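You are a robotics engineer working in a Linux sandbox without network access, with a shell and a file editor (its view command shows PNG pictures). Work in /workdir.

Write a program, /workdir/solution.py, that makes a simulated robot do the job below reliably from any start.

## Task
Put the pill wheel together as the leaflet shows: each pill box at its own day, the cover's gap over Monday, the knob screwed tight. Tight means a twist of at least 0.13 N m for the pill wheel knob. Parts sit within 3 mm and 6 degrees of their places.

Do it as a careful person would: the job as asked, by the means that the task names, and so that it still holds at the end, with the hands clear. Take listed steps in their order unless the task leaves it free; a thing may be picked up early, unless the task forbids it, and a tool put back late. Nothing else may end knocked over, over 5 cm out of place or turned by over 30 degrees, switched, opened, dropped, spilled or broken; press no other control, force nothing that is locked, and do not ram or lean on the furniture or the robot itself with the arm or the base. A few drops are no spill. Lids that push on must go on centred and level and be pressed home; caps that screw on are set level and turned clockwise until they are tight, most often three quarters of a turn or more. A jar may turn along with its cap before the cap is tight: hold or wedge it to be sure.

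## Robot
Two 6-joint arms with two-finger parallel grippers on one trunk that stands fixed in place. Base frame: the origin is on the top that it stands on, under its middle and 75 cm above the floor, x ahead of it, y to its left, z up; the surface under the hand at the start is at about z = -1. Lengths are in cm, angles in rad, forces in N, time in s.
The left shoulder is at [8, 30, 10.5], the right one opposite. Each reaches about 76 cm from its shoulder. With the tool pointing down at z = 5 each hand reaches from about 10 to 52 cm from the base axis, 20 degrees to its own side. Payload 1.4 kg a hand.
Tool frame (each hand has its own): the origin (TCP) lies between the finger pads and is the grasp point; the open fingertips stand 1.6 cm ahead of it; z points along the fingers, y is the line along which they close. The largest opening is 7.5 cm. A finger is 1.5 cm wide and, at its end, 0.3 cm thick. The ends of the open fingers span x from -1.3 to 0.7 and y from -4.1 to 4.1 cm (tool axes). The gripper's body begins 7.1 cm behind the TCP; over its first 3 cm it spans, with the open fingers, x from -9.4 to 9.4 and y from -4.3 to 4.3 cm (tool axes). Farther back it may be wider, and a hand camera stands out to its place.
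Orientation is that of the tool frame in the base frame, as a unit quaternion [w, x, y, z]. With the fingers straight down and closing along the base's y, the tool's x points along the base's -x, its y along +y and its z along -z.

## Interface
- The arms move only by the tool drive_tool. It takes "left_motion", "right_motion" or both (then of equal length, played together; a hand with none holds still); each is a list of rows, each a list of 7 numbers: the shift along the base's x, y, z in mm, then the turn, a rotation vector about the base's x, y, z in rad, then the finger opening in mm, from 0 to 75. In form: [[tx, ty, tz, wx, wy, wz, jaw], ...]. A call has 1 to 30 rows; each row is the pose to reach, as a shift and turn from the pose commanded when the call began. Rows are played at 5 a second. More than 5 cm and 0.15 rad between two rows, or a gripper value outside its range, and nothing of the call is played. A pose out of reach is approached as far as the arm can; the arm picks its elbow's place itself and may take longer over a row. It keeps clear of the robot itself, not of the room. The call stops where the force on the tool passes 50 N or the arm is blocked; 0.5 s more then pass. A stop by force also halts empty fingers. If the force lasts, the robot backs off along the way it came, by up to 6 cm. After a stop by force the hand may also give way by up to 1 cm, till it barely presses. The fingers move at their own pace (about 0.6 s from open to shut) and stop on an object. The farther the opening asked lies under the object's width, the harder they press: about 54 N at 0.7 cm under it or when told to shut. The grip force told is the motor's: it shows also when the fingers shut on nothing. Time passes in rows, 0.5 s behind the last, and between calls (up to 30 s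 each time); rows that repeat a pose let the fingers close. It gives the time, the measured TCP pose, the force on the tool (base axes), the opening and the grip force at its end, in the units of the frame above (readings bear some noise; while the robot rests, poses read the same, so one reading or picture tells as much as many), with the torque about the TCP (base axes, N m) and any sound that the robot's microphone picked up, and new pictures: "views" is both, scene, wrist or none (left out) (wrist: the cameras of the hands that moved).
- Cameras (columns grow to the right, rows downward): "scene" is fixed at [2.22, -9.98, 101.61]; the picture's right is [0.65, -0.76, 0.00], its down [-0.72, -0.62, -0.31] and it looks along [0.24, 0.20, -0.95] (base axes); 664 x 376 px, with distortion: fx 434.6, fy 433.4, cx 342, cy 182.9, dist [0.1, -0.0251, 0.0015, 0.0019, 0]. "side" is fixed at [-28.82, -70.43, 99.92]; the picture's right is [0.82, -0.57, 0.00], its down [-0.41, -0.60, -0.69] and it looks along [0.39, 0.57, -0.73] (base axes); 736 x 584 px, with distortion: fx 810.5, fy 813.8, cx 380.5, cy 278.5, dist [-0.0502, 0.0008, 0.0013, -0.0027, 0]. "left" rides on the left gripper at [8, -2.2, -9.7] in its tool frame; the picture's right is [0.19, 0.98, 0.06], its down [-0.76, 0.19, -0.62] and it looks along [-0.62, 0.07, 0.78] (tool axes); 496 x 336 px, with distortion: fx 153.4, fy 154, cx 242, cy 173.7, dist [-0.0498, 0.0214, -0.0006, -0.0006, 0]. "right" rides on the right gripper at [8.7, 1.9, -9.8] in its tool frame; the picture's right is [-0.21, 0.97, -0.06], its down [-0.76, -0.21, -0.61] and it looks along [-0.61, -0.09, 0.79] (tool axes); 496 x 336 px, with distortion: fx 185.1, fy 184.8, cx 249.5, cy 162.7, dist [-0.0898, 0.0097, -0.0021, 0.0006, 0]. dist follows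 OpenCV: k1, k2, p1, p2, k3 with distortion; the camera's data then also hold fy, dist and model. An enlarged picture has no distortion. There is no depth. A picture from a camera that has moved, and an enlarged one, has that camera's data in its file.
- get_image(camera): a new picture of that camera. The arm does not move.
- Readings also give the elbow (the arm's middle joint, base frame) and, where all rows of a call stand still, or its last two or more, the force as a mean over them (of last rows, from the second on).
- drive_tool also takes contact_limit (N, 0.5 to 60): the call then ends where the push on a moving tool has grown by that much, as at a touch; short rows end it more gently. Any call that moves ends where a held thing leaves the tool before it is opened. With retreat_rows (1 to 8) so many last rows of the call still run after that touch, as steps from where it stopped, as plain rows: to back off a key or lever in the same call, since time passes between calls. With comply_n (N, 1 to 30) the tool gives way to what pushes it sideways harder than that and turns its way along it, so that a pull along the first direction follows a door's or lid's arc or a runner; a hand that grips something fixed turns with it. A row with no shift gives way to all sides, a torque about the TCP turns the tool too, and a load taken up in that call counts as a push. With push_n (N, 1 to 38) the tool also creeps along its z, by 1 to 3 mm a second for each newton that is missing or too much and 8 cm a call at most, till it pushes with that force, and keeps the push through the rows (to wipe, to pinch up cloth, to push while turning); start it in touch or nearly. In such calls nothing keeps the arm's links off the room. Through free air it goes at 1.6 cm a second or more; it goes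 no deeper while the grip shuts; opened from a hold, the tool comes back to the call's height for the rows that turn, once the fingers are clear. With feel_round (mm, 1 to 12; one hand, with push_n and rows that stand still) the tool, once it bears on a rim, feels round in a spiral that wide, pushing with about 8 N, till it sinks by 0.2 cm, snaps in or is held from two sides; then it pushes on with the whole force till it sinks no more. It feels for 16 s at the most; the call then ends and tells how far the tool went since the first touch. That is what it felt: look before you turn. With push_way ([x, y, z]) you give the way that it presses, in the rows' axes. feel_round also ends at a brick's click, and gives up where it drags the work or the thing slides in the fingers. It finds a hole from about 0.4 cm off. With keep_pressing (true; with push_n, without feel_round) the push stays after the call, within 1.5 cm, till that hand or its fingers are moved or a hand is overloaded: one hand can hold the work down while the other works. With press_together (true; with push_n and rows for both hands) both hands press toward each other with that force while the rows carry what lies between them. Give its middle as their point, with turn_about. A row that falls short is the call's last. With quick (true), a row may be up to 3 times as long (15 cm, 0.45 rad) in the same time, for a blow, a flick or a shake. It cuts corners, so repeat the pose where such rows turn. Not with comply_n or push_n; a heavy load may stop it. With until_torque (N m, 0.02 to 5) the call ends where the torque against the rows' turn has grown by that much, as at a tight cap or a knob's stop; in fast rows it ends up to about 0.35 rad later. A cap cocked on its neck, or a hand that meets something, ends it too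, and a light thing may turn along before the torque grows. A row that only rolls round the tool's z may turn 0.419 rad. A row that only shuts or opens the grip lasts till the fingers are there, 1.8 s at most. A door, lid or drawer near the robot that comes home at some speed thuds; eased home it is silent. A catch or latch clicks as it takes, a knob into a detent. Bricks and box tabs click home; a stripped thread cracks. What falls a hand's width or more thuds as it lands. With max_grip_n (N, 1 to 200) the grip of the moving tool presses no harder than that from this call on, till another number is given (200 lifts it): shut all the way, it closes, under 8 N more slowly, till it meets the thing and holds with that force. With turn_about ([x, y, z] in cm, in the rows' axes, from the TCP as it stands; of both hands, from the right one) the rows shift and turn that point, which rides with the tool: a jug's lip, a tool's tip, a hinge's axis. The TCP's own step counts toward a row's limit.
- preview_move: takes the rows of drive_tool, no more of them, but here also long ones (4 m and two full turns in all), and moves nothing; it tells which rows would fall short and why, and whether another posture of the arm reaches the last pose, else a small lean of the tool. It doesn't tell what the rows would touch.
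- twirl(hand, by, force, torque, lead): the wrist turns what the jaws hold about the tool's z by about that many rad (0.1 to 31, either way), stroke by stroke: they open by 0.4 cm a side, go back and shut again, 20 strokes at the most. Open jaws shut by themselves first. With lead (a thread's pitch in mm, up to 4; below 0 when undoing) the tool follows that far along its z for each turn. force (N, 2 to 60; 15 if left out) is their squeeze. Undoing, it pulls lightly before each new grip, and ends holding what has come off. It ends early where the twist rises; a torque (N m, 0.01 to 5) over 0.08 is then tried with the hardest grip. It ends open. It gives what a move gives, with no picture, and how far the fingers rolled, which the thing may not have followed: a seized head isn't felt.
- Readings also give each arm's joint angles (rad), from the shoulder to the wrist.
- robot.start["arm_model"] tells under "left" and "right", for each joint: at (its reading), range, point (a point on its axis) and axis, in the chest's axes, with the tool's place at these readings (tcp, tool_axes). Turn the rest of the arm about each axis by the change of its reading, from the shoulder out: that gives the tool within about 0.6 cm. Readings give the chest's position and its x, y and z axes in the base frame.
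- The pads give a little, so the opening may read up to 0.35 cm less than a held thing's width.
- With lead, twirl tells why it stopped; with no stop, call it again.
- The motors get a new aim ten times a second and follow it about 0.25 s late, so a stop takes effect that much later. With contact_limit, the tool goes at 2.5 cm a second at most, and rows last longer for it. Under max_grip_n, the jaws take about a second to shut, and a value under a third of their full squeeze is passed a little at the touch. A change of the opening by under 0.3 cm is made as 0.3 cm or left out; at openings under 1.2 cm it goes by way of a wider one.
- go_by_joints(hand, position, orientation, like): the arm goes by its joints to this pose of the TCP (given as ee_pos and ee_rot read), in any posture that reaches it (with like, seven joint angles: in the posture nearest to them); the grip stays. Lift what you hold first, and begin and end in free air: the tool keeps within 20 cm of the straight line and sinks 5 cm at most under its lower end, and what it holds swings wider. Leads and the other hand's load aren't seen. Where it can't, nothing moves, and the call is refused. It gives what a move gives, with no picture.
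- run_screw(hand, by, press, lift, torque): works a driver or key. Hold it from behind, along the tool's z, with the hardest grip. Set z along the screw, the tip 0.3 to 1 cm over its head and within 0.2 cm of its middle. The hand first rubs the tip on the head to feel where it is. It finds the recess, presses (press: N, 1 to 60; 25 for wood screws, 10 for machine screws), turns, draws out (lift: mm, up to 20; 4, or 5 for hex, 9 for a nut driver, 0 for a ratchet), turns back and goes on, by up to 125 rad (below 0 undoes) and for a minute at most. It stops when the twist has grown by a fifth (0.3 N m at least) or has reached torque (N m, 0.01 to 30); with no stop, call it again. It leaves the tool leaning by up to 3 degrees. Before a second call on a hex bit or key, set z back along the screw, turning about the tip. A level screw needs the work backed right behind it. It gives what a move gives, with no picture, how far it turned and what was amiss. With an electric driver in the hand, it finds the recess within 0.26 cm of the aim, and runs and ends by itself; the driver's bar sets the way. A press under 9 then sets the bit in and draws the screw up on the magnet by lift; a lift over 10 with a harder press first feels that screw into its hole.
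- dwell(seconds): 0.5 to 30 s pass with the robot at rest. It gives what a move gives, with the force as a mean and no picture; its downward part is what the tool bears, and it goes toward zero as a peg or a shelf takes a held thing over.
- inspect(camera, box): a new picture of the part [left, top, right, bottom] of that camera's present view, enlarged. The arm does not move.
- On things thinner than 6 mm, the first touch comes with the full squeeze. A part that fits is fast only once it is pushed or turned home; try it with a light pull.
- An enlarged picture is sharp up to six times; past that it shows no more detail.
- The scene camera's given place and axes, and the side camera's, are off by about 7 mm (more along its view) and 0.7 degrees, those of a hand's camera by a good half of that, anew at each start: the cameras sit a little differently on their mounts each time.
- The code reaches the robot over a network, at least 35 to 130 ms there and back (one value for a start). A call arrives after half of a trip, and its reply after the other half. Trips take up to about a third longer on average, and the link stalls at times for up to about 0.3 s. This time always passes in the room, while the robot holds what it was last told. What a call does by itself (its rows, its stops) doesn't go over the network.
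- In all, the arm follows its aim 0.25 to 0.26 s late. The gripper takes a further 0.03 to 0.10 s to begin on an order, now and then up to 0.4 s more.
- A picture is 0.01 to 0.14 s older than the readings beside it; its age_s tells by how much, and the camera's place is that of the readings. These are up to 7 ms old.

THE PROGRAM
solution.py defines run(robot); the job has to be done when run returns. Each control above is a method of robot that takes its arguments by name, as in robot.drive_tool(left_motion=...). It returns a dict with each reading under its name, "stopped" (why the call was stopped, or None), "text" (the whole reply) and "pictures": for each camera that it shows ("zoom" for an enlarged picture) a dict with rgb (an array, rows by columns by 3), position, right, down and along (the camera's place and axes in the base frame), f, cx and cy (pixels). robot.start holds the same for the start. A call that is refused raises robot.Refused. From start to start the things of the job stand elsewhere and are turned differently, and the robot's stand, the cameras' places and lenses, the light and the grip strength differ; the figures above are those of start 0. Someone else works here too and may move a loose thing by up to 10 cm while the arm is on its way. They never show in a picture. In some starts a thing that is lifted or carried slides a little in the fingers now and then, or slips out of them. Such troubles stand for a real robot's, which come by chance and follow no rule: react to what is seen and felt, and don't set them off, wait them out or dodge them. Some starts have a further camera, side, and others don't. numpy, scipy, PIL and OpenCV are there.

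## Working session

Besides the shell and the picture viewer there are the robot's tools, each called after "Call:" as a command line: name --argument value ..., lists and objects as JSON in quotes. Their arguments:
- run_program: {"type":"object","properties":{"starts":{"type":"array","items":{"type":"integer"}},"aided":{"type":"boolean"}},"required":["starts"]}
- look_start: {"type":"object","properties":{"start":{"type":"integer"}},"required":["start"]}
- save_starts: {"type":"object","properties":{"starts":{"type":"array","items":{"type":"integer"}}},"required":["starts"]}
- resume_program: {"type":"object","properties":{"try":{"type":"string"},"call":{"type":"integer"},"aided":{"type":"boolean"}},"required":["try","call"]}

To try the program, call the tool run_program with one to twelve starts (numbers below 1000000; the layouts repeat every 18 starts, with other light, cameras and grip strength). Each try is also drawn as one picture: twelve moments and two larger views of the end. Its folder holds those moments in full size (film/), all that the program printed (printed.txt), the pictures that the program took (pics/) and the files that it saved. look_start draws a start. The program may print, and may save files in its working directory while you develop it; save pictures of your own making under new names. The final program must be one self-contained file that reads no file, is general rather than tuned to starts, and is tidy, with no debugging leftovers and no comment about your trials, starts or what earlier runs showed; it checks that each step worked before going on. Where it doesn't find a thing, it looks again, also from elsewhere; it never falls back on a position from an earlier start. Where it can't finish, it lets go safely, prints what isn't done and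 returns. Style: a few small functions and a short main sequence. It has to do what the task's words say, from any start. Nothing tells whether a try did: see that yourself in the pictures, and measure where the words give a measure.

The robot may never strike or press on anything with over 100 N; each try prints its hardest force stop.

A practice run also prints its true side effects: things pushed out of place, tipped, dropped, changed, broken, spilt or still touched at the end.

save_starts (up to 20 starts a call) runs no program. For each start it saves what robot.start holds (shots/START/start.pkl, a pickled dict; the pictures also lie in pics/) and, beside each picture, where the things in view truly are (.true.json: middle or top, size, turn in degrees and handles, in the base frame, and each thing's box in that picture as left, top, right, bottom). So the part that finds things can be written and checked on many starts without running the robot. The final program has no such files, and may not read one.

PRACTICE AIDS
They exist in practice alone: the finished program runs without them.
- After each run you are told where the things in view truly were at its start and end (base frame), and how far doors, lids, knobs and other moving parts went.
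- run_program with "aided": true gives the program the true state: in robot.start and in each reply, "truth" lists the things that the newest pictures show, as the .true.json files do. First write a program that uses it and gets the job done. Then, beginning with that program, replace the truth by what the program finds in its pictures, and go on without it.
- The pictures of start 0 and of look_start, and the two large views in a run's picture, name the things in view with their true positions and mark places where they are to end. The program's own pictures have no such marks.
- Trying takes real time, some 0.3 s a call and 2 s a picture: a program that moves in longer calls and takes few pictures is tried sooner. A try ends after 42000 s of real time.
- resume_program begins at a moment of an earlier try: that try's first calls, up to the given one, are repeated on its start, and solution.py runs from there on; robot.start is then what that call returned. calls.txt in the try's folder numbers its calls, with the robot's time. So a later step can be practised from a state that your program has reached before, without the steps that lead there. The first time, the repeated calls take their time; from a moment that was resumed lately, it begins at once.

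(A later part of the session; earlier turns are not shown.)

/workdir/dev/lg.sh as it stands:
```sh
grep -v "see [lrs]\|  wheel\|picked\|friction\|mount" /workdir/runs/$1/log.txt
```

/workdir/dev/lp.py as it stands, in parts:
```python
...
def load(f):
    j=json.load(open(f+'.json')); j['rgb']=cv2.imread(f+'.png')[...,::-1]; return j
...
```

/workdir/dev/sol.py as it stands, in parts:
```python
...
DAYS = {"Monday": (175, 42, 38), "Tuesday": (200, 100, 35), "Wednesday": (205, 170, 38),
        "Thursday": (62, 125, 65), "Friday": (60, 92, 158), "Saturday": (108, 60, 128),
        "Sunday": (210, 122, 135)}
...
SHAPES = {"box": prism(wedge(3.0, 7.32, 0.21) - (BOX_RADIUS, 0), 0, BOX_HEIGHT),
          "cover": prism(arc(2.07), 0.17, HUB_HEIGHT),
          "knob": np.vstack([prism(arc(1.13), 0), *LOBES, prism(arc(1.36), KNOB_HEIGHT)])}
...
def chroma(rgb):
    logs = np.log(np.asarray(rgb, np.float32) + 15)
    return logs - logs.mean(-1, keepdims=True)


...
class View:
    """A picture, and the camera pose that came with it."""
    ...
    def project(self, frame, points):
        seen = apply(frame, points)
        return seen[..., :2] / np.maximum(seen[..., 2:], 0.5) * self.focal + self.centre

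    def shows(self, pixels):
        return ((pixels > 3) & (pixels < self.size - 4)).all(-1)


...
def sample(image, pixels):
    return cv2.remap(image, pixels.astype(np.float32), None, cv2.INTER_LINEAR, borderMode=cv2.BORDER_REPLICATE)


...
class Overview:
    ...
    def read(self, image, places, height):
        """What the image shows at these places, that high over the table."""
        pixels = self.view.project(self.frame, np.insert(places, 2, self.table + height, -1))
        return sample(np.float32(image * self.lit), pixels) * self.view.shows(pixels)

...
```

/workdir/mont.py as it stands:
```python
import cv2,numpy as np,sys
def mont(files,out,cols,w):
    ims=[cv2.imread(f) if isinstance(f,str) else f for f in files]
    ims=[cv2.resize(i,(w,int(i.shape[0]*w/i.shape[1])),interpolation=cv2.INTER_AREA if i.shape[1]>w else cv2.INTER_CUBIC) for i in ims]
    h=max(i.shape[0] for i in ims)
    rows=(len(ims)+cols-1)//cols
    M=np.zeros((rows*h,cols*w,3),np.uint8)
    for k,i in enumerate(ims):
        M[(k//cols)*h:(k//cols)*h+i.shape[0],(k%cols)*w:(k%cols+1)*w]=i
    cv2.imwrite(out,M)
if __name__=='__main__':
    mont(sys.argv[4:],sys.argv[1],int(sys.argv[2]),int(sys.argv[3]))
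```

```bash
cd /workdir; bash dev/lg.sh 030_start46 | sed -n '60,82p' | cut -c1-220; grep SURVEY runs/030_start46/log.txt | head -1; ls runs/030_start46 runs/030_start46/film; cd runs/030_start46; python3 ../../mont.py ../../v/a.jpg 4 400 fit/045.jpg fit/051.jpg fit/055.jpg fit/063.jpg fit/069.jpg fit/071.jpg fit/364.jpg fit/371.jpg fit/372.jpg fit/440.jpg fit/446.jpg fit/447.jpg
```

```text
[395 629s] SETBACK see_part the Sunday box is not where it should be share 0.41
[396 629s] SETBACK see_part the Sunday box is not where it should be share 0.00
[398 629s] SETBACK see_part the Sunday box is not where it should be share 0.40
[402 647s] SETBACK see_part the Sunday box is not where it should be share 0.29
[404 647s] SETBACK see_part the Sunday box is not where it should be share 0.43
[405 647s] SETBACK see_part the Sunday box is not where it should be share 0.10
[407 647s] SURVEY wheel (30.4 -3.9) (-104.1) dia (17.98) Su(21.8 14.8 -175.9) co(22.6 -38.3 35.6) kn(37.8 23.1 -11.9)
[408 647s] !! preview_move None ['right hand would fall short: row 1 (row 1: the arm would meet the other arm; short by 12.8 cm and 0.367 rad; no clear posture reaches the last pose from here; it does with the tool turne
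[408 647s] PLAN Sunday box right from (21.8 14.8 -0.2) lean (20) w (4.0) to (26.6 -6.8 1.2) True
[423 685s] SETBACK see_part the Sunday box is not where it should be share 0.48
[431 695s] SURVEY wheel (30.4 -3.9) (-104.1) dia (17.98) Su(22.4 15.8 -174.6) co(22.6 -38.3 35.6) kn(37.8 23.1 -12.0)
[438 714s] PLAN Sunday box right from (31.8 -25.6 -0.7) lean (0) w (4.0) to (26.6 -6.8 1.2) True
[440 717s] SETBACK see_part the Sunday box is not where it should be share 0.37
[446 723s] SETBACK see_part the Sunday box is not where it should be share 0.33
[447 723s] SETBACK see_part the Sunday box is not where it should be share 0.29
[453 739s] SETBACK see_part the Sunday box is not where it should be share 0.32
[454 739s] SETBACK see_part the Sunday box is not where it should be share 0.27
[458 752s] SETBACK see_part the Sunday box is not where it should be share 0.30
[459 752s] SETBACK see_part the Sunday box is not where it should be share 0.29
[461 752s] SETBACK see_part the Sunday box is not where it should be share 0.00
[463 752s] SETBACK see_part the Sunday box is not where it should be share 0.00
[467 766s] SETBACK see_part the Sunday box is not where it should be share 0.37
[468 766s] SETBACK see_part the Sunday box is not where it should be share 0.27
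[71 147s] SURVEY wheel (30.4 -3.9) (-104.2) dia (17.98) Mo(12.3 13.7 152.0) Tu(41.2 -33.2 85.6) We(36.4 33.0 -37.9) Th(15.8 -22.1 1.2) Fr(36.6 -19.5 55.7) Sa(37.4 12.1 141.2) Su(21.8 14.8 -175.8) co(22.6 -38.3 35.6) kn(37.8 23.1 -11.9)
runs/030_start46:
calls.txt
film
film.png
fit
joints.txt
log.txt
measures.pkl
pics
printed.txt
solution.py

runs/030_start46/film:
00_0s.png
01_41s.png
02_81s.png
03_130s.png
04_185s.png
05_260s.png
06_363s.png
07_509s.png
08_702s.png
09_823s.png
10_965s.png
11_1109s.png
```

View /workdir/v/a.jpg

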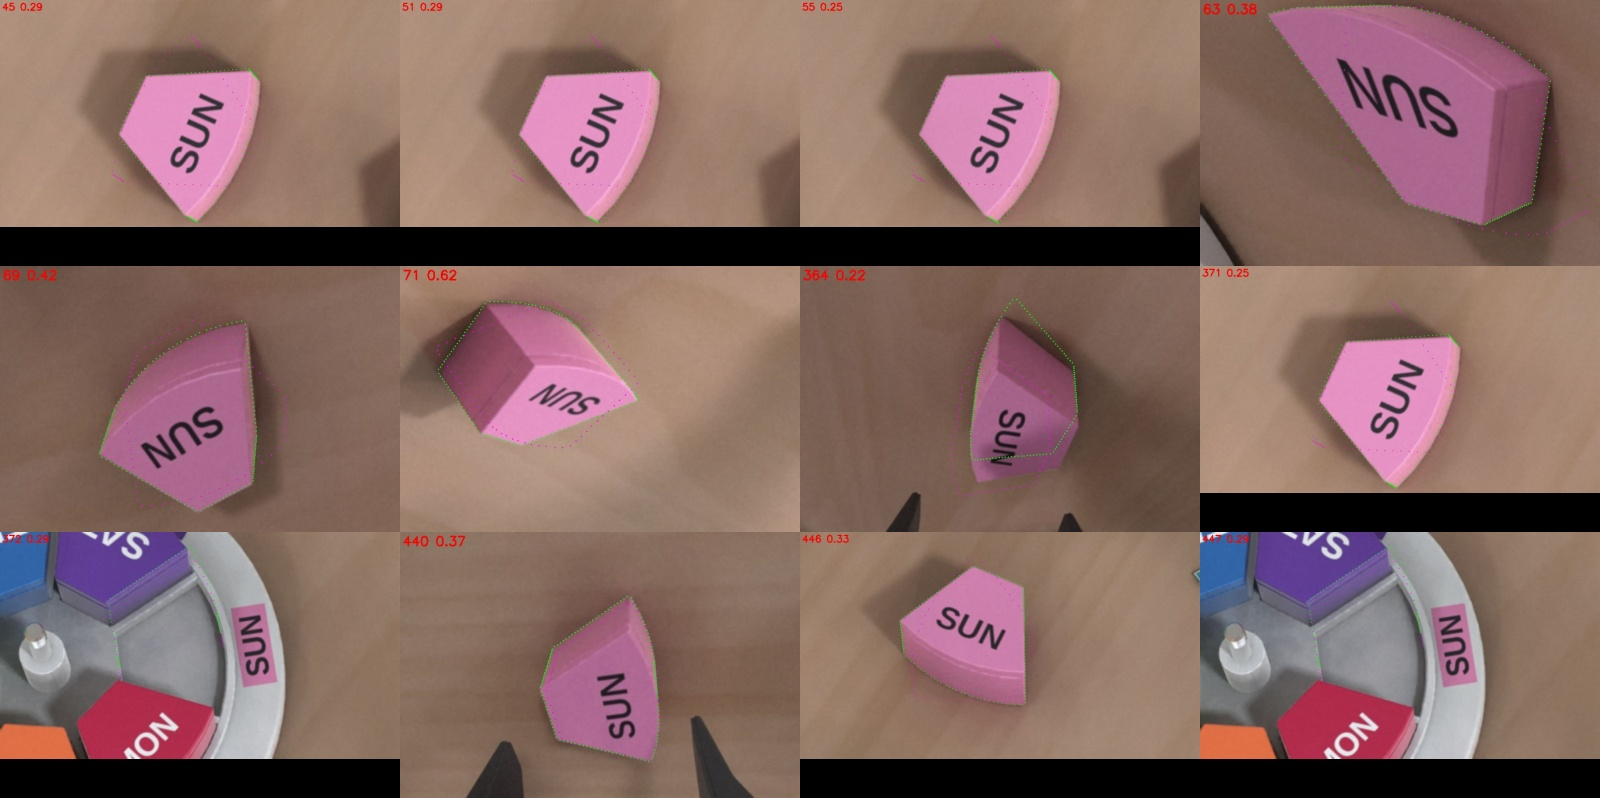

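```bash
cd /workdir/runs/030_start46; cat printed.txt | tail -12 | cut -c1-200; python3 ../../mont.py ../../v/a.jpg 3 530 fit/357.jpg fit/361.jpg fit/423.jpg fit/591.jpg fit/615.jpg fit/613.jpg; sed -n '/^\[579/,/^\[600/p' log.txt | cut -c1-160; ls pics | head -5; ls pics | wc -l; cat ../../dev/lp.py
```

```text
Looking again: the Sunday box is not where it should be.
Looking again: the Sunday box is not where it should be.
Looking again: the Sunday box is not where it should be.
Looking again: the Sunday box is not where it should be.
Looking again: the Sunday box is not where it should be.
Looking again: the Sunday box is not where it should be.
Looking again: the Sunday box is not where it should be.
Not done: seating the Sunday box, checking the boxes, putting the cover on, setting the knob on, tightening the knob, checking the cover, clearing the hands
[579 965s] PLAN Sunday box right from (31.7 -25.3 -0.2) lean (20) w (4.0) to (26.6 -6.8 1.2) True
[583 987s]   see r Sun 0.68 d (1.9 -4.5 -5.5 -0.5 0.1 0.0) z (-0.55)
[585 990s]   see r Sun 0.35 d (-0.5 0.5 0.0 -0.1 -0.1 -0.3) z (-0.55)
[589 996s]   see r Sun 0.97 d (0.1 0.4 -0.2 0.0 0.5 0.4) z (1.01)
[589 996s]   picked gap 3.95 grip 16.1 hold (-0.4 1.0 -0.7 -0.5 0.5 -0.4)
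[591 1002s] SETBACK see_part the Sunday box is not where it should be share 0.23
[596 1012s]   wheel 0.97 d (0.1 -3.1 -0.7 -0.3 -0.2 -0.2)
[598 1012s]   see s cov 0.85 d (-1.3 -1.4 -4.1 -0.4 -0.2 35.6) z (-0.41)
[599 1012s]   see s kno 1.00 d (4.9 -0.5 -9.2 0.1 -0.5 -11.9) z (-0.92)
[599 1012s] SURVEY wheel (30.4 -3.9) (-104.1) dia (17.98) Su(31.8 -25.6 93.6) co(22.6 -38.3 35.6) kn(37.8 23.1 -11.9)
[605 1031s]   see r Sun 0.68 d (6.0 -0.0 -4.8 -0.6 0.0 -2.4) z (-0.48)
[606 1031s] PLAN Sunday box right from (32.6 -26.0 -0.7) lean (0) w (4.0) to (26.6 -6.8 1.2) True
[608 1034s] SETBACK see_part the Sunday box is not where it should be share 0.20
[612 1040s]   wheel 0.97 d (0.1 -3.1 -0.7 -0.3 -0.2 -0.2)
[614 1040s] SETBACK see_part the Sunday box is not where it should be share 0.43
[615 1040s] SETBACK see_part the Sunday box is not where it should be share 0.06
[616 1040s]   see s cov 0.85 d (-1.3 -1.4 -4.0 -0.4 -0.2 35.6) z (-0.40)
[617 1040s]   see s kno 1.00 d (4.8 -0.5 -9.1 0.1 -0.5 -12.0) z (-0.91)
[621 1056s] SETBACK see_part the Sunday box is not where it should be share 0.46
[622 1056s] SETBACK see_part the Sunday box is not where it should be share 0.07
[626 1069s] SETBACK see_part the Sunday box is not where it should be share 0.46
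[627 1069s] SETBACK see_part the Sunday box is not where it should be share 0.15
[629 1069s] SETBACK see_part the Sunday box is not where it should be share 0.00
[631 1069s] SETBACK see_part the Sunday box is not where it should be share 0.00
[635 1084s] SETBACK see_part the Sunday box is not where it should be share 0.49
[636 1084s] SETBACK see_part the Sunday box is not where it should be share 0.13
[638 1084s] SETBACK see_part the Sunday box is not where it should be share 0.00
[640 1084s] SETBACK see_part the Sunday box is not where it should be share 0.46
[641 1084s] SETBACK see_part the Sunday box is not where it should be share 0.19
[645 1101s] SETBACK see_part the Sunday box is not where it should be share 0.06
[647 1101s] SETBACK see_part the Sunday box is not where it should be share 0.49
[648 1101s] SETBACK see_part the Sunday box is not where it should be share 0.18
[650 1101s]   see r Sun 0.72 d (5.1 -0.7 -3.1 0.1 0.3 87.6) z (-0.31)
[650 1101s] SURVEY wheel (30.4 -3.9) (-104.1) dia (17.98) Su(32.3 -25.6 87.6) co(22.6 -38.3 35.6) kn(37.8 23.1 -12.0)
[650 1101s] END real 1353
000_left.json
000_left.png
000_right.json
000_right.png
000_scene.json
666
from sol import *
import json,pickle
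def load(f):
    j=json.load(open(f+'.json')); j['rgb']=cv2.imread(f+'.png')[...,::-1]; return j
def draw(view,frames,model,k=1.5):
    im=cv2.resize(view.rgb[...,::-1].clip(0,255).astype(np.uint8),None,fx=k,fy=k)
    for T in frames:
        for _,px,_,_ in visible_edges(view,T,*model(T)):
            for u in px: cv2.circle(im,tuple(int(round(x)) for x in (u+.5)*k-.5),1,(0,255,255),-1)
    return im[ WARN:0@0.013] global loadsave.cpp:275 findDecoder imread_('fit/613.jpg'): can't open/read file: check file path/integrity
Traceback (most recent call last):
  File "/workdir/runs/030_start46/../../mont.py", line 12, in <module>
    mont(sys.argv[4:],sys.argv[1],int(sys.argv[2]),int(sys.argv[3]))
    ~~~~^^^^^^^^^^^^^^^^^^^^^^^^^^^^^^^^^^^^^^^^^^^^^^^^^^^^^^^^^^^^
  File "/workdir/runs/030_start46/../../mont.py", line 4, in mont
    ims=[cv2.resize(i,(w,int(i.shape[0]*w/i.shape[1])),interpolation=cv2.INTER_AREA if i.shape[1]>w else cv2.INTER_CUBIC) for i in ims]
                             ^^^^^^^
AttributeError: 'NoneType' object has no attribute 'shape'
```

View /workdir/v/a.jpg

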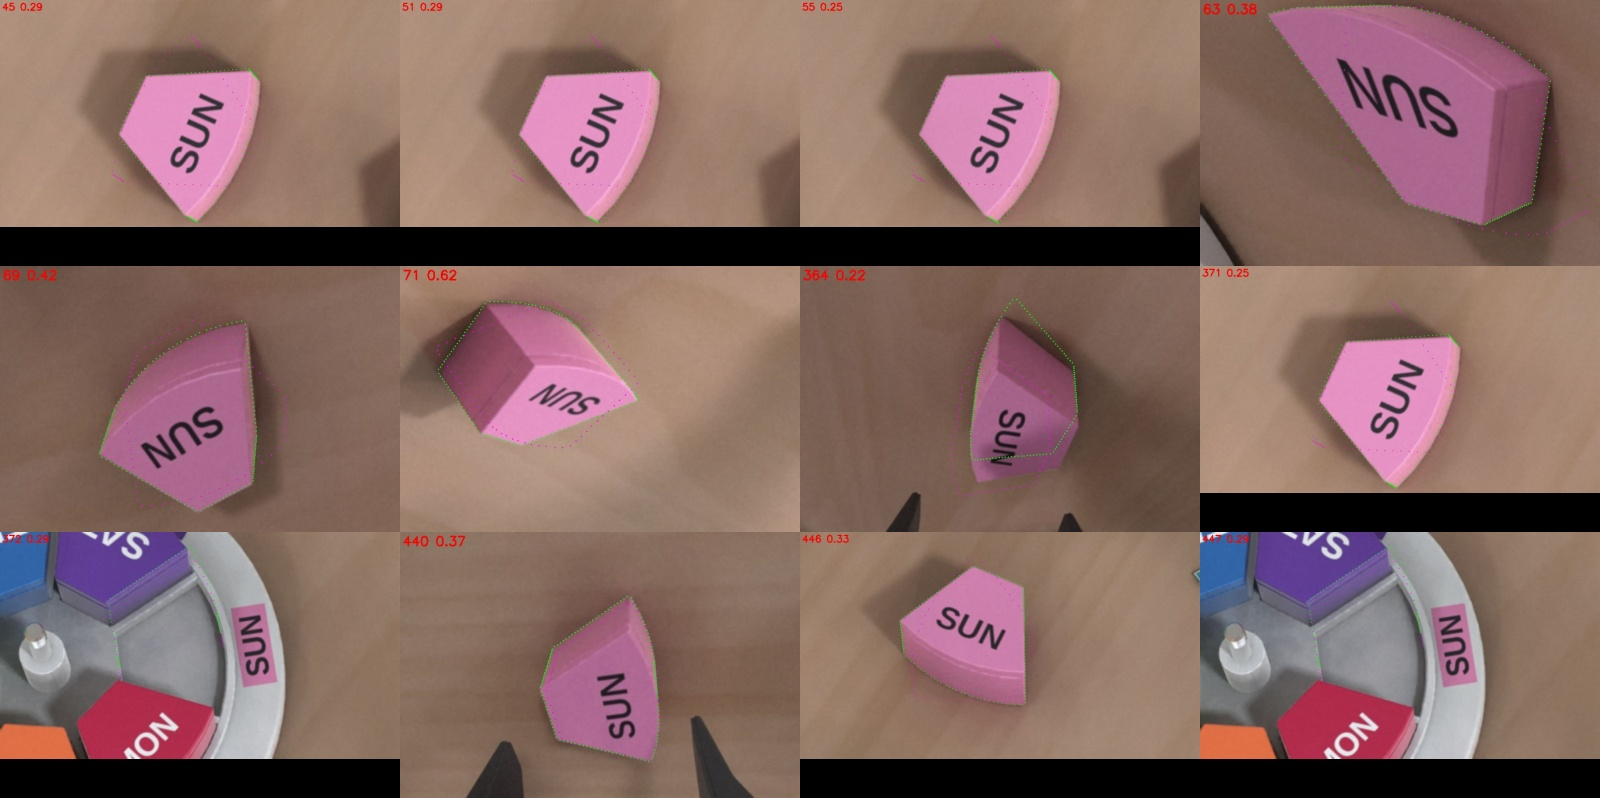

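```bash
cd /workdir/runs/030_start46; python3 ../../mont.py ../../v/a.jpg 3 530 fit/583.jpg fit/589.jpg fit/423.jpg fit/591.jpg fit/596.jpg fit/612.jpg; awk '$1>=586 && $1<=596' joints.txt | cut -c1-190
```

```text
586 r 7 moved (2.0 22.9 75.4 -105.4 10.2 9.3) lead (-2.1 11.6 14.2 -8.8 8.0 11.9) F (0.7 0.2 2.6) (0.00 0.05 0.06)
587 r 4 moved (-0.3 0.0 3.2 -1.7 -0.3 2.0) lead (-1.7 11.5 11.0 -7.1 8.3 9.9) F (0.0 -0.2 2.1) (-0.04 0.06 -0.01)
588 r 6 moved (2.0 -32.1 -38.8 64.1 -1.2 -0.1) lead (-2.1 -14.3 -21.1 14.6 3.4 0.0) F (-0.3 -0.4 -3.5) (0.04 -0.08 0.00)
590 r 21 moved (590.3 225.1 -422.2 499.9 -413.5 -1543.0) lead (13.5 6.9 -15.0 6.0 -4.1 -10.8) F (-2.9 -3.0 -2.5) (-0.02 -0.07 -0.06)
593 r 39 moved (-2665.7 -365.9 24.8 252.7 355.9 1417.4) lead (-9.6 17.1 -24.4 -11.2 2.7 5.9) F (2.0 2.2 -3.5) (0.05 -0.01 0.02)
```

View /workdir/v/a.jpg

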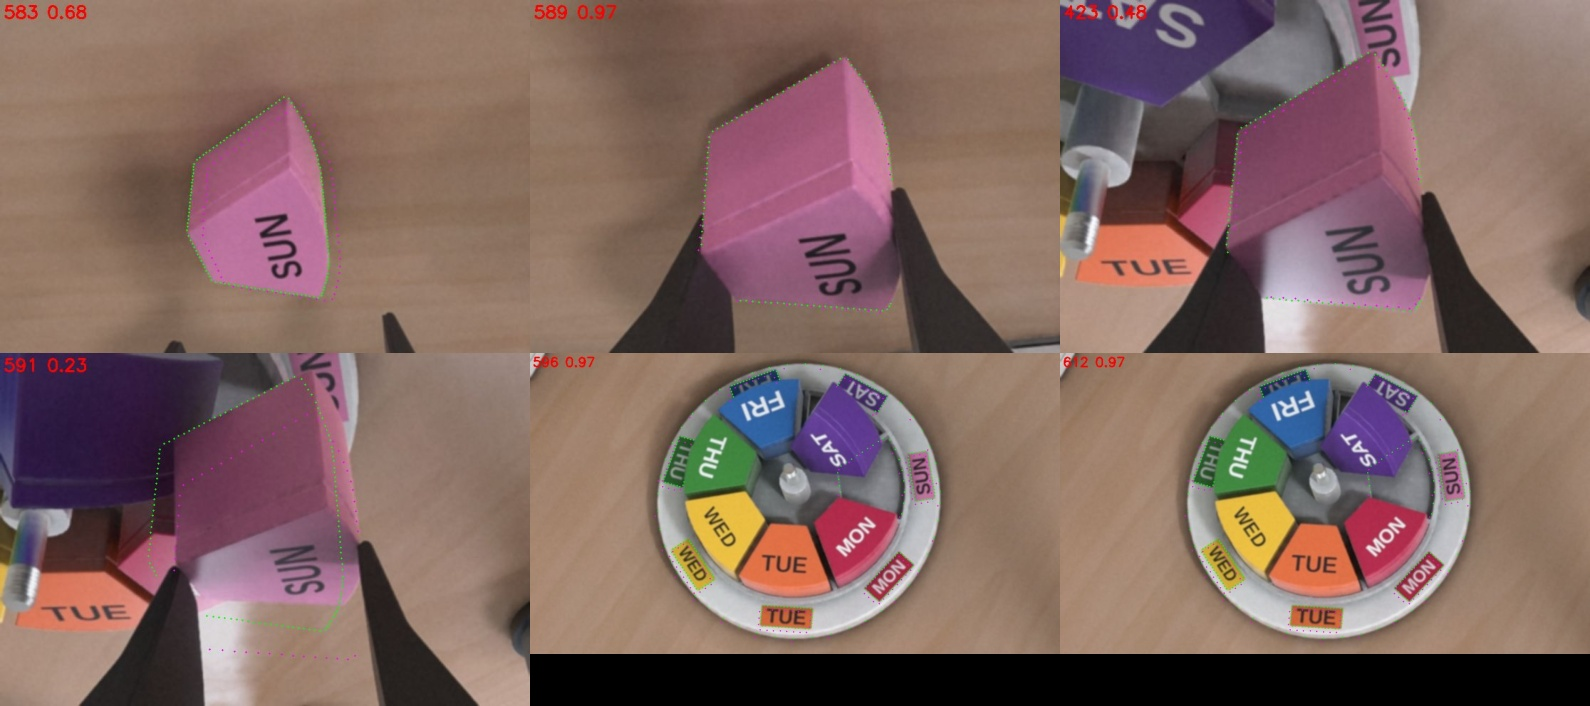

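```bash
cd /workdir; ls runs/030_start46/pics | sed -n '5,14p'; cat build.sh; cat dev/sol.py | head -5; nproc; cat > dev/ms.py <<'E'
from lp import *
import glob,os
def measures(run):
    f=open(f'/workdir/runs/{run}/measures.pkl','rb')
    while True:
        try: m=pickle.load(f)
        except EOFError: return
        m['run']=run; yield m
def view_of(m):
    g=glob.glob(f"/workdir/runs/{m['run']}/pics/{m['pic']:03d}_*.png")
    return View(load(g[0][:-4])) if g else None
RUNS=sorted(os.path.basename(p) for p in glob.glob('/workdir/runs/030_*'))
E
cat > dev/t_col.py <<'E'
from ms import *
out=[]
for run in RUNS:
    miss=0
    for m in measures(run):
        if m['what'][1]!='box' or m['share']<0.25: continue
        v=view_of(m)
        if v is None: miss+=1; continue
        body=SHAPES['box']*m['what'][3]; c=body.mean(0)
        def med(k):
            px=v.project(m['found'],np.vstack([c+(body-c)*s for s in k])); px=px[v.shows(px)]
            return np.median(sample(v.rgb,px[None])[0],0) if len(px) else np.zeros(3)
        out.append((run,m['call'],m['eye'],m['what'][0][:3],m['share'],med((.2,.4,.6)),med((1.5,))))
    print(run,miss)
pickle.dump(out,open('/tmp/col.pkl','wb'))
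for day in ('Sun','Tue','Mon','Wed'):
    print(day,[np.round(chroma(c),2) for d,c in DAYS.items() if d[:3]==day])
    for run in RUNS:
        s=''
        for e in ('scene','left','right'):
            r=[o for o in out if o[0]==run and o[3]==day and o[2]==e]
            if r: s+=f" {e[0]} n{len(r)} sh{np.median([o[4] for o in r]):.2f} {np.median([o[5] for o in r],0).astype(int)} {np.round(np.median([chroma(o[5]) for o in r],0),2)}"
        if day in('Sun','Tue'): print(run[9:],s)
E
cd dev; python3 t_col.py
```

```text
000_scene.json
000_scene.png
000_side.json
000_side.png
012_zoom.json
012_zoom.png
013_zoom.json
013_zoom.png
014_zoom.json
014_zoom.png
#!/bin/bash
cd /workdir; cat src/p[0-9]*.py > dev/sol.py; cp dev/sol.py solution.py
for h in "$@"; do cat dev/$h >> solution.py; done
python3 -m py_compile solution.py
"""Assembles the pill wheel: the seven boxes, then the cover, then the knob.

The scene camera finds the parts. The hand cameras measure a held part and the wheel
side by side, by fitting their outlines, so errors of the arm's readings drop out.
Lengths are in cm, angles in rad; poses are 4 x 4 matrices.
2
030_start101 42
030_start107 63
030_start111 53
030_start112 45
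030_start116 48
030_start15 43
030_start42 41
030_start46 93
030_start49 41
030_start50 49
Sun [array([ 0.3, -0.2, -0.1], dtype=float32)]
101  s n2 sh0.99 [0 0 0] [-0. -0. -0.] r n8 sh0.89 [0 0 0] [-0. -0. -0.]
107  s n1 sh0.99 [0 0 0] [-0. -0. -0.] l n6 sh0.98 [123  47  24] [ 0.77 -0.04 -0.54] r n3 sh0.98 [131  24  25] [ 0.92 -0.34 -0.59]
111  s n1 sh0.97 [0 0 0] [-0. -0. -0.] l n1 sh0.99 [110 105 101] [ 0.04 -0.   -0.04]
112  r n1 sh0.80 [171  82  17] [ 0.8   0.15 -0.95]
116  s n1 sh0.98 [0 0 0] [-0. -0. -0.]
15  s n1 sh0.96 [0 0 0] [-0. -0. -0.]
42  l n2 sh0.94 [145  90  39] [ 0.47  0.1  -0.57]
46  s n12 sh0.29 [148 117  58] [ 0.33  0.12 -0.41] l n2 sh0.41 [88 88 90] [-0.   -0.    0.01] r n8 sh0.63 [80 93 60] [ 0.02  0.01 -0.15]
49  s n1 sh0.86 [0 0 0] [-0. -0. -0.] r n4 sh0.85 [21 21 20] [ 0.01  0.01 -0.02]
50  s n1 sh0.97 [163 135  85] [ 0.25  0.08 -0.32] r n4 sh0.87 [128  99  64] [ 0.23  0.02 -0.28]
Tue [array([ 0.69,  0.07, -0.76], dtype=float32)]
101  s n1 sh0.57 [73 67 61] [ 0.07  0.01 -0.08] r n5 sh0.89 [126  97  73] [ 0.2   0.   -0.22]
107  r n2 sh0.95 [126 105  81] [ 0.19  0.02 -0.22]
111  r n6 sh0.97 [116 106  87] [ 0.05  0.01 -0.06]
112  s n1 sh0.88 [0 0 0] [-0. -0. -0.] r n4 sh0.92 [162 132 106] [ 0.14  0.03 -0.17]
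116  s n1 sh0.98 [59 51 51] [ 0.08 -0.04 -0.04] l n3 sh1.00 [0 0 0] [-0. -0. -0.] r n5 sh0.84 [0 0 0] [-0. -0. -0.]
15  r n4 sh0.82 [155 124 108] [ 0.1  -0.02 -0.07]
42  s n1 sh0.86 [153 133 103] [ 0.16  0.03 -0.19] l n5 sh0.97 [0 0 0] [-0. -0. -0.]
46  s n1 sh0.99 [109  87  73] [ 0.18 -0.02 -0.16] r n4 sh0.92 [0 0 0] [-0. -0. -0.]
49  s n1 sh0.56 [0 0 0] [-0. -0. -0.] r n7 sh0.95 [0 0 0] [-0. -0. -0.]
50  l n3 sh0.89 [0 0 0] [-0. -0. -0.]
Mon [array([ 0.83, -0.38, -0.45], dtype=float32)]
Wed [array([ 0.53,  0.36, -0.89], dtype=float32)]
```

```bash
cd /workdir/dev; python3 - <<'E'
s=open('ms.py').read()
s=s.replace('''    g=glob.glob(f"/workdir/runs/{m['run']}/pics/{m['pic']:03d}_*.png")
    return View(load(g[0][:-4])) if g else None''','''    if m['run'] not in _Z: _Z[m['run']]=sorted(glob.glob(f"/workdir/runs/{m['run']}/pics/*_zoom.png"),key=lambda p:int(os.path.basename(p).split('_')[0]))
    z=_Z[m['run']]
    return View(load(z[m['pic']-1][:-4])) if m['pic']<=len(z) else None
_Z={}''')
open('ms.py','w').write(s)
E
python3 t_col.py
```

```text
030_start101 0
030_start107 0
030_start111 0
030_start112 0
030_start116 0
030_start15 0
030_start42 0
030_start46 0
030_start49 0
030_start50 0
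Sun [array([ 0.3, -0.2, -0.1], dtype=float32)]
101  s n2 sh0.99 [140  88  91] [ 0.26 -0.15 -0.12] r n12 sh0.89 [165 102 106] [ 0.27 -0.16 -0.12]
107  s n2 sh0.99 [169  84 101] [ 0.36 -0.26 -0.1 ] l n16 sh0.97 [177  85 104] [ 0.37 -0.28 -0.1 ] r n12 sh0.91 [160  79  95] [ 0.37 -0.26 -0.11]
111  s n1 sh0.97 [146  91 102] [ 0.24 -0.17 -0.07] l n6 sh0.95 [137  85  95] [ 0.27 -0.17 -0.08] r n1 sh0.97 [141  85  98] [ 0.25 -0.19 -0.07]
112  s n1 sh0.83 [200 123 133] [ 0.27 -0.17 -0.1 ] r n7 sh0.92 [186 110 118] [ 0.29 -0.18 -0.12]
116  s n2 sh0.97 [170 100 107] [ 0.3  -0.18 -0.12] r n9 sh0.69 [138  78  84] [ 0.31 -0.17 -0.13]
15  s n1 sh0.96 [159  91 111] [ 0.27 -0.22 -0.05] r n7 sh0.92 [194 107 129] [ 0.3  -0.23 -0.07]
42  s n1 sh0.86 [161  98 105] [ 0.27 -0.16 -0.11] l n7 sh0.96 [181 109 121] [ 0.26 -0.18 -0.08]
46  s n42 sh0.29 [195 136 163] [ 0.19 -0.22  0.03] l n9 sh0.43 [157  94 130] [ 0.21 -0.25  0.04] r n28 sh0.58 [185 114 155] [ 0.2  -0.24  0.04]
49  s n2 sh0.85 [144  89  92] [ 0.27 -0.15 -0.12] r n8 sh0.93 [132  83  94] [ 0.23 -0.17 -0.06]
50  s n2 sh0.97 [184 112 121] [ 0.28 -0.17 -0.1 ] r n7 sh0.89 [152  90  98] [ 0.28 -0.17 -0.11]
Tue [array([ 0.69,  0.07, -0.76], dtype=float32)]
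101  s n2 sh0.78 [138  79  26] [ 0.6   0.11 -0.71] r n7 sh0.89 [114  62  12] [ 0.69  0.17 -0.86]
107  s n1 sh0.99 [179  73  27] [ 0.77 -0.02 -0.75] r n8 sh0.94 [177  77  30] [ 0.7  -0.06 -0.64]
111  s n1 sh1.00 [140  74  32] [ 0.58  0.03 -0.61] r n11 sh0.96 [113  57  21] [ 0.6   0.05 -0.65]
112  s n1 sh0.88 [163  85  26] [ 0.68  0.11 -0.78] r n11 sh0.91 [160  84  26] [ 0.71  0.12 -0.83]
116  s n1 sh0.98 [147  80  29] [ 0.61  0.08 -0.69] l n4 sh1.00 [162  87  21] [ 0.71  0.16 -0.87] r n7 sh0.85 [143  76  24] [ 0.62  0.07 -0.68]
15  s n1 sh0.94 [162  79  40] [ 0.6  -0.03 -0.57] r n11 sh0.86 [174  79  46] [ 0.61 -0.07 -0.55]
42  s n1 sh0.86 [161  88  41] [ 0.56  0.02 -0.58] l n11 sh0.97 [155  80  26] [ 0.67  0.11 -0.78]
46  s n1 sh0.99 [194  94  60] [ 0.56 -0.09 -0.47] r n6 sh0.93 [176  81  46] [ 0.61 -0.08 -0.53]
49  s n1 sh0.56 [138  69  29] [ 0.61  0.02 -0.63] r n13 sh0.95 [134  74  38] [ 0.52 -0.   -0.53]
50  s n2 sh0.77 [186  98  43] [ 0.61  0.03 -0.64] l n6 sh0.88 [145  78  35] [ 0.56  0.02 -0.58] r n1 sh1.00 [155  79  32] [ 0.62  0.03 -0.65]
Mon [array([ 0.83, -0.38, -0.45], dtype=float32)]
Wed [array([ 0.53,  0.36, -0.89], dtype=float32)]
```

```bash
cd /workdir; for r in 15 42 49 50 101 107 111 112 116; do echo "== $r"; grep -h "SETBACK\|!! drive" runs/030_start$r/log.txt | cut -c1-200; done
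```

```text
== 15
== 42
== 49
[15 30s] SETBACK see_wheel the wheel is not where it was share 0.25
[16 30s] SETBACK see_wheel the wheel is not where it was share 0.39
[17 30s] SETBACK see_wheel the wheel is not where it was share 0.11
[18 30s] SETBACK see_wheel the wheel is not where it was share 0.14
[90 170s] SETBACK see_part the Tuesday box is not where it should be share 0.00
[97 178s] SETBACK see_part the Tuesday box is not where it should be share 0.10
[108 200s] SETBACK see_part the Tuesday box is not where it should be share 0.09
[112 211s] SETBACK see_part the Tuesday box is not where it should be share 0.07
[114 211s] SETBACK see_part the Tuesday box is not where it should be share 0.00
== 50
[87 163s] SETBACK see_part the Tuesday box is not where it should be share 0.10
[560 796s] SETBACK see_part the knob is not where it should be share 0.49
== 101
[83 150s] SETBACK see_part the Tuesday box is not where it should be share 0.00
[90 159s] SETBACK see_part the Tuesday box is not where it should be share 0.24
[91 159s] SETBACK see_part the Tuesday box is not where it should be share 0.00
[248 407s] !! drive_tool None ['the right forearm leant on something, up to 8 N']
== 107
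[301 455s] SETBACK see_part the Sunday box is not where it should be share 0.01
== 111
[443 658s] !! drive_tool None ['right hand out of reach, approached as far as the arm can: row 10 (row 10: the arm would meet the other arm; short by 2.2 cm and 0.07 rad)']
[443 658s] SETBACK install the right arm was stopped: right hand out of reach, approached as far as the arm can share 0.93
== 112
[27 58s] SETBACK see_wheel the wheel is not where it was share 0.41
[28 58s] SETBACK see_wheel the wheel is not where it was share 0.12
[29 58s] SETBACK see_wheel the wheel is not where it was share 0.42
[30 58s] SETBACK see_wheel the wheel is not where it was share 0.59
[381 552s] SETBACK see_part the knob is not where it should be share 0.44
== 116
[15 31s] SETBACK see_wheel the wheel is not where it was share 0.14
[16 31s] SETBACK see_wheel the wheel is not where it was share 0.12
[17 31s] SETBACK see_wheel the wheel is not where it was share 0.08
[18 31s] SETBACK see_wheel the wheel is not where it was share 0.08
[19 31s] SETBACK see_wheel the wheel is not where it was share 0.17
[54 101s] SETBACK see_part the cover is not where it should be share 0.06
[58 122s] SETBACK see_part the cover is not where it should be share 0.06
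[60 122s] SETBACK see_part the cover is not where it should be share 0.10
[350 596s] SETBACK see_part the Sunday box is not where it should be share 0.50
[359 608s] SETBACK see_part the cover is not where it should be share 0.17
[364 630s] SETBACK see_part the cover is not where it should be share 0.16
[368 652s] SETBACK see_part the cover is not where it should be share 0.18
[370 652s] SETBACK see_part the cover is not where it should be share 0.09
[831 1427s] !! drive_tool None ["right hand out of reach, approached as far as the arm can: row 1 (row 1: the arm can't take that pose from this posture; short by 0.0 cm and 0.052 rad)"]
[852 1464s] !! drive_tool None ["right hand out of reach, approached as far as the arm can: row 1 (row 1: the arm can't take that pose from this posture; short by 0.0 cm and 0.052 rad)"]
[871 1498s] !! drive_tool None ["right hand out of reach, approached as far as the arm can: row 1 (row 1: the arm can't take that pose from this posture; short by 0.0 cm and 0.052 rad)"]
[891 1533s] !! drive_tool None ["right hand out of reach, approached as far as the arm can: row 1 (row 1: the arm can't take that pose from this posture; short by 0.0 cm and 0.07 rad)"]
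```

```bash
cd /workdir/runs; python3 ../mont.py ../v/a.jpg 4 400 030_start49/fit/{090,097,108,112}.jpg 030_start50/fit/{087,560}.jpg 030_start101/fit/{083,090}.jpg 030_start107/fit/301.jpg 030_start112/fit/381.jpg 030_start116/fit/{054,058,350,359}.jpg 030_start49/fit/{015,016}.jpg; sed -n '/^\[8[2-9][0-9] /p' 030_start116/log.txt | cut -c1-150 | head -40; cat 030_start116/printed.txt
```

```text
[822 1413s] STROKE gap 2.83 True (0.05 0.07 0.09 0.09 0.09 0.03 0.12 0.18 0.21) False
[825 1419s]   wheel 0.78 d (0.1 0.6 -0.1 0.0 -0.0 -0.1)
[826 1419s]   see r kno 0.89 d (0.6 0.4 -1.4 -0.2 0.3 1.7) seat (0.3 -0.7 -0.9 0.3 0.2 -13.3)
[830 1426s] STROKE gap 2.9 True (0.41) True
[831 1427s] !! drive_tool None ["right hand out of reach, approached as far as the arm can: row 1 (row 1: the arm can't take that pose from this postu
[834 1434s] friction right (-5 -14 -18 -8 -14 -7 12 5 19 19 18 15)
[838 1439s]   wheel 0.87 d (2.8 -3.1 0.2 -0.3 0.1 -2.3)
[839 1439s] SURVEY wheel (30.7 -10.7) (-169.2) dia (17.72)
[840 1439s] !! preview_move None ['right hand would fall short: row 1 (row 1: joint 4 at its end (1 is at the shoulder); short by 36.5 cm and 1.588 ra
[840 1439s] PLAN knob right from (30.7 -10.7 6.7) lean (0) w (3.0) to (30.7 -10.7 8.5) True
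[843 1451s]   wheel 0.82 d (-1.4 0.4 -0.5 0.3 0.8 0.7)
[844 1451s]   see r kno 0.96 d (0.1 0.4 -6.0 0.0 -0.2 0.7) seat (0.3 -0.3 -0.5 -0.2 0.1 30.0)
[851 1462s] STROKE gap 2.94 True (0.38) True
[852 1464s] !! drive_tool None ["right hand out of reach, approached as far as the arm can: row 1 (row 1: the arm can't take that pose from this postu
[855 1471s] friction right (-2 -15 -16 -8 -7 -4 9 13 14 20 13 16)
[859 1475s]   wheel 0.86 d (2.8 -3.1 0.2 -0.3 0.1 -2.3)
[860 1475s] SURVEY wheel (30.7 -10.7) (-169.2) dia (17.72)
[861 1475s] !! preview_move None ['right hand would fall short: row 1 (row 1: joint 4 at its end (1 is at the shoulder); short by 38.4 cm and 2.094 ra
[861 1475s] PLAN knob right from (30.7 -10.7 6.7) lean (0) w (3.0) to (30.7 -10.7 8.5) True
[864 1487s]   wheel 0.82 d (-1.7 0.6 -0.7 0.2 0.6 0.8)
[865 1487s]   see r kno 0.96 d (0.3 0.4 -6.4 -0.0 -0.1 0.7) seat (0.3 -0.5 -0.7 -0.1 -0.0 -60.1)
[870 1496s] STROKE gap 2.9 True (0.40) True
[871 1498s] !! drive_tool None ["right hand out of reach, approached as far as the arm can: row 1 (row 1: the arm can't take that pose from this postu
[874 1505s] friction right (-6 -8 -19 -6 -10 -7 14 9 16 19 18 19)
[878 1509s]   wheel 0.87 d (2.8 -3.1 0.1 -0.3 0.1 -2.4)
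[879 1509s] SURVEY wheel (30.7 -10.7) (-169.2) dia (17.72)
[880 1509s] !! preview_move None ['right hand would fall short: row 1 (row 1: joint 4 at its end (1 is at the shoulder); short by 36.9 cm and 0.419 ra
[880 1509s] PLAN knob right from (30.7 -10.7 6.7) lean (0) w (3.0) to (30.7 -10.7 8.5) True
[883 1521s]   wheel 0.81 d (-2.1 1.1 -0.3 0.3 0.6 0.9)
[884 1521s]   see r kno 0.93 d (0.3 0.5 -6.1 0.0 -0.1 1.0) seat (0.4 -0.5 -0.8 -0.0 0.1 120.1)
[890 1531s] STROKE gap 2.9 True (0.44) True
[891 1533s] !! drive_tool None ["right hand out of reach, approached as far as the arm can: row 1 (row 1: the arm can't take that pose from this postu
[894 1540s] friction right (-5 -6 -23 -4 -8 -6 16 13 13 23 18 17)
[898 1544s]   wheel 0.87 d (2.7 -3.1 0.2 -0.3 0.1 -2.4)
[899 1544s] SURVEY wheel (30.7 -10.7) (-169.3) dia (17.72)
Looking again: the Sunday box is not where it should be.
Looking again: the right arm was stopped: right hand out of reach, approached as far as the arm can.
Looking again: the right arm was stopped: right hand out of reach, approached as far as the arm can.
Looking again: the right arm was stopped: right hand out of reach, approached as far as the arm can.
Looking again: the right arm was stopped: right hand out of reach, approached as far as the arm can.
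The pill wheel is put together.
```

View /workdir/v/a.jpg

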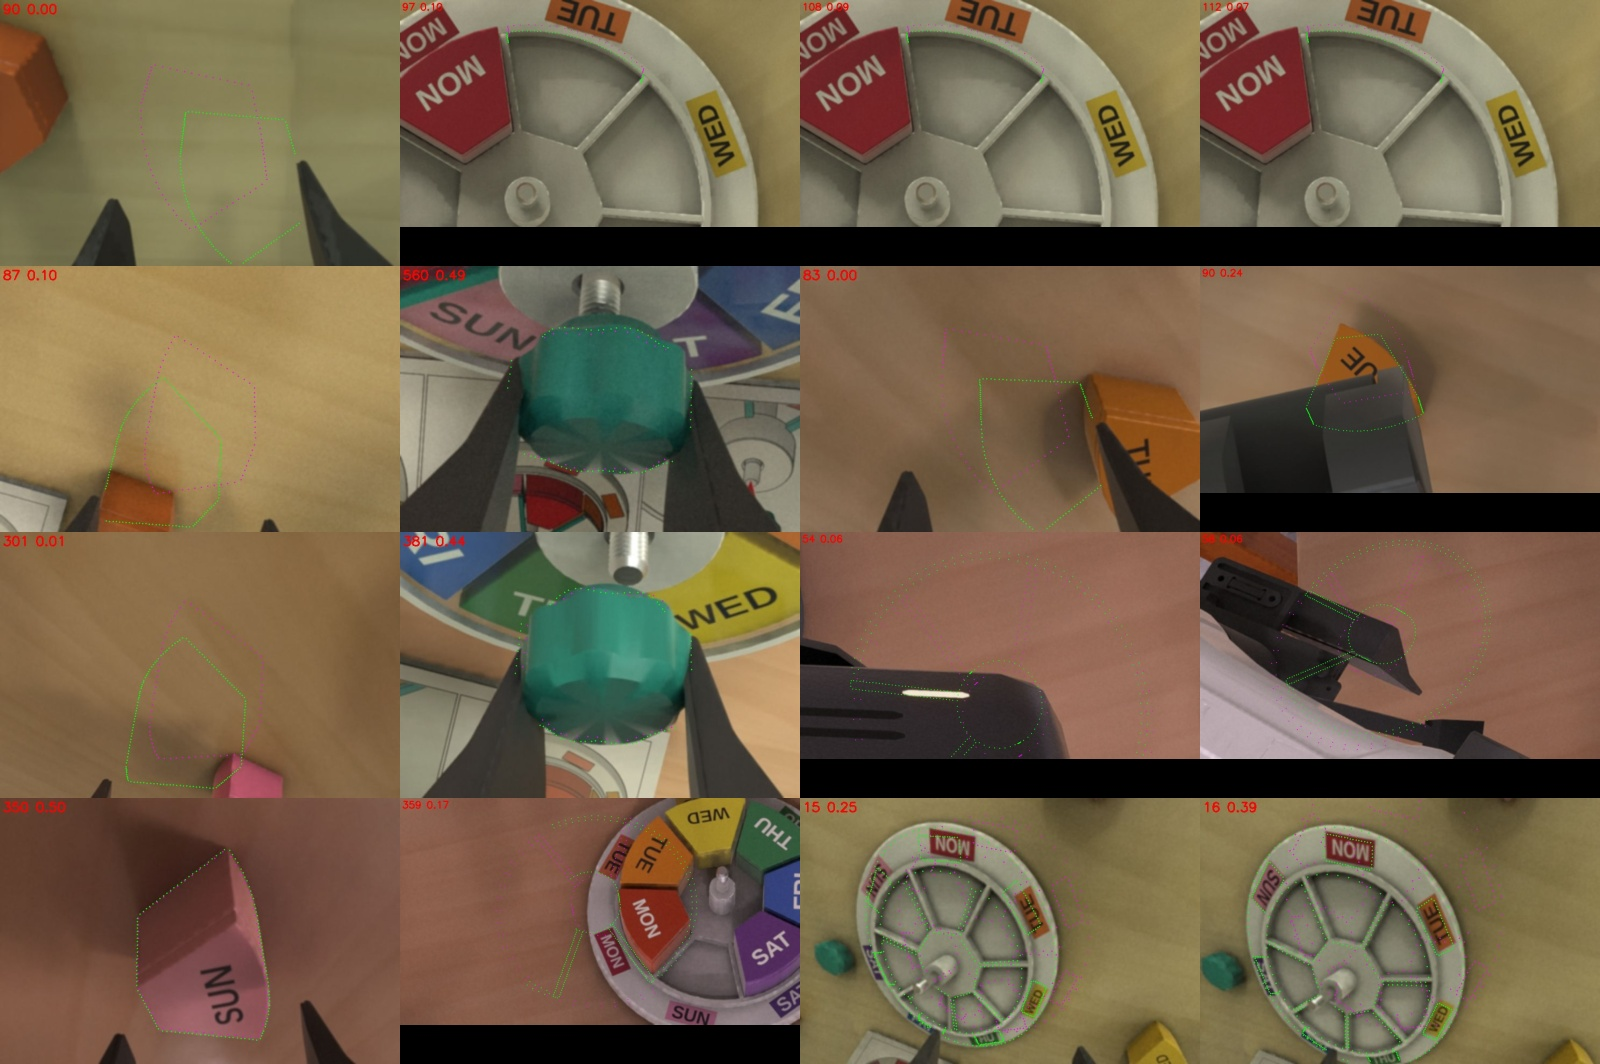

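```bash
cd /workdir/runs; grep -h "drive_tool.*out of reach" */log.txt | cut -c1-260 | sed 's/.*as far as the arm can//' | sort | uniq -c | sort -rn | head -20; grep -h "^44[0-4] " 030_start111/joints.txt | cut -c1-150; grep -B8 "^\[443" 030_start111/log.txt | cut -c1-160; grep -h "leant" */log.txt | cut -c1-200; grep -l leant */log.txt; grep -B12 -A3 "^\[248" 030_start101/log.txt | cut -c1-160
```

```text
      3 : row 1 (row 1: the arm can't take that pose from this posture; short by 0.0 cm and 0.052 rad)"]
      1 : row 10 (row 10: the arm would meet the other arm; short by 2.2 cm and 0.07 rad)']
      1 : row 1 (row 1: the arm can't take that pose from this posture; short by 0.0 cm and 0.07 rad)"]
443 r 15 moved (681.2 286.3 -484.1 194.7 2.0 -214.6) lead (0.0 0.0 0.0 0.0 0.0 0.0) F (-1.2 -9.5 -2.4) (0.07 0.05 -0.06)
444 r 19 moved (-1418.6 -919.9 841.5 -50.1 5.3 590.0) lead (-13.0 -42.7 30.7 -3.4 -15.0 14.3) F (2.4 0.6 3.2) (-0.08 0.02 0.06)
[433 645s] LOWER cov (11.6) (0.5 -0.2 15.5 2.0 -2.1 0.1) aim (0.0 0.0) cam (4 7 10) L (16)
[433 645s] INSERTED cover 28
[435 647s]   see r cov 0.73 d (0.0 -0.0 -0.1 0.1 -0.0 -0.3) seat (-0.7 -0.8 11.3 -0.2 0.3 -0.2)
[436 647s]   wheel 0.95 d (0.8 0.2 0.7 -0.0 -0.2 -0.1) load (-0.1 -0.6 10.6 -0.2 0.1 -0.1)
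[440 654s]   wheel 0.90 d (-1.0 0.4 0.0 -0.1 0.4 0.1)
[441 654s]   see r cov 0.93 d (-0.3 0.0 1.1 0.3 -0.1 -0.3) seat (-0.3 -0.1 0.1 -0.5 0.5 -0.3)
[441 654s] SEATED cover (-0.3 -0.1 0.1 -0.5 0.5 -0.3)
[442 654s] PLAN knob right from (9.0 10.3 0.2) lean (0) w (3.0) to (30.6 -9.3 8.6) True
[443 658s] !! drive_tool None ['right hand out of reach, approached as far as the arm can: row 10 (row 10: the arm would meet the other arm; short by 2.2 cm and
[443 658s] SETBACK install the right arm was stopped: right hand out of reach, approached as far as the arm can share 0.93
[47 98s] !! drive_tool stopped in row 10 (left hand): the arm was blocked; the commanded pose is now the measured one ['the left forearm leant on something, up to 26 N', 'stops so far: 1', 'stopped in
[48 100s] !! drive_tool stopped in row 5 (left hand): the arm was blocked; the commanded pose is now the measured one ['the left forearm leant on something, up to 24 N', 'stops so far: 2', 'stopped in
[66 134s] !! drive_tool stopped in row 11 (left hand): the arm was blocked; the commanded pose is now the measured one ['the left forearm leant on something, up to 29 N', 'stops so far: 3', 'stopped i
[67 137s] !! drive_tool None ['the left forearm leant on something, up to 14 N', 'stops so far: 3']
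[84 167s] !! drive_tool stopped in row 11 (left hand): the arm was blocked; the commanded pose is now the measured one ['the left forearm leant on something, up to 21 N', 'stops so far: 4', 'stopped i
[85 168s] !! drive_tool stopped in row 4 (left hand): the arm was blocked; the commanded pose is now the measured one ['the left forearm leant on something, up to 19 N', 'stops so far: 5', 'stopped in
[103 201s] !! drive_tool stopped in row 11 (left hand): the arm was blocked; the commanded pose is now the measured one ['the left forearm leant on something, up to 18 N', 'stops so far: 6', 'stopped 
[104 205s] !! drive_tool None ['the left forearm leant on something, up to 13 N', 'stops so far: 6']
[121 234s] !! drive_tool stopped in row 11 (left hand): the arm was blocked; the commanded pose is now the measured one ['the left forearm leant on something, up to 21 N', 'stops so far: 7', 'stopped 
[248 407s] !! drive_tool None ['the right forearm leant on something, up to 8 N']
025_start15/log.txt
030_start101/log.txt
[224 378s]   see r Thu 0.90 d (0.0 -0.0 -0.0 -0.1 -0.0 -0.1) seat (15.4 -1.3 44.7 -0.4 0.5 -0.5)
[225 378s]   wheel 0.91 d (-0.8 -2.0 0.4 -0.0 -0.1 0.1) load (17.3 -2.4 44.3 -0.3 0.4 -0.7)
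[230 385s]   see r Thu 0.89 d (0.0 -0.2 0.0 -0.5 -0.8 -0.2) seat (0.7 -0.5 13.3 -0.8 0.4 -0.1)
[231 385s]   wheel 0.92 d (-0.0 -1.5 -0.4 0.0 0.3 -0.4) load (2.2 -0.2 13.7 -1.2 0.5 0.2)
[236 390s]   wheel 0.92 d (-0.1 1.0 0.4 -0.1 -0.2 0.2) load (-0.3 -1.6 13.6 -1.4 1.1 0.2)
[242 398s]   wheel 0.95 d (0.2 0.7 -0.3 0.1 0.0 0.1) load (-0.1 -0.2 -0.2 0.2 1.7 0.2)
[242 398s] LOWER Thu (7.1) (-0.1 -0.2 -0.2 0.2 1.7 0.2) aim (0.0 0.0) cam (2 9 12) L (27)
[242 398s] INSERTED Thursday box 20
[245 402s]   wheel 0.83 d (-0.6 -0.7 0.8 -0.0 -0.0 -0.1)
[246 402s]   see r Thu 0.83 d (-0.6 -0.6 -0.2 2.2 1.7 -1.0) seat (0.1 -0.2 -1.2 1.7 -0.7 -0.7)
[246 402s] SEATED Thursday box (0.1 -0.2 -1.2 1.7 -0.7 -0.7)
[247 402s] PLAN Friday box right from (6.3 12.5 -0.0) lean (0) w (4.0) to (43.7 -10.9 1.6) True
[248 407s] !! drive_tool None ['the right forearm leant on something, up to 8 N']
[249 407s]   see r Fri 0.94 d (-2.3 -1.8 5.0 0.8 0.4 0.8) z (0.50)
[251 409s]   see r Fri 0.96 d (0.6 0.8 1.2 0.5 -0.1 -0.1) z (0.62)
[256 418s]   see r Fri 0.98 d (0.0 0.2 0.1 0.0 0.5 -0.1) z (2.09)
```

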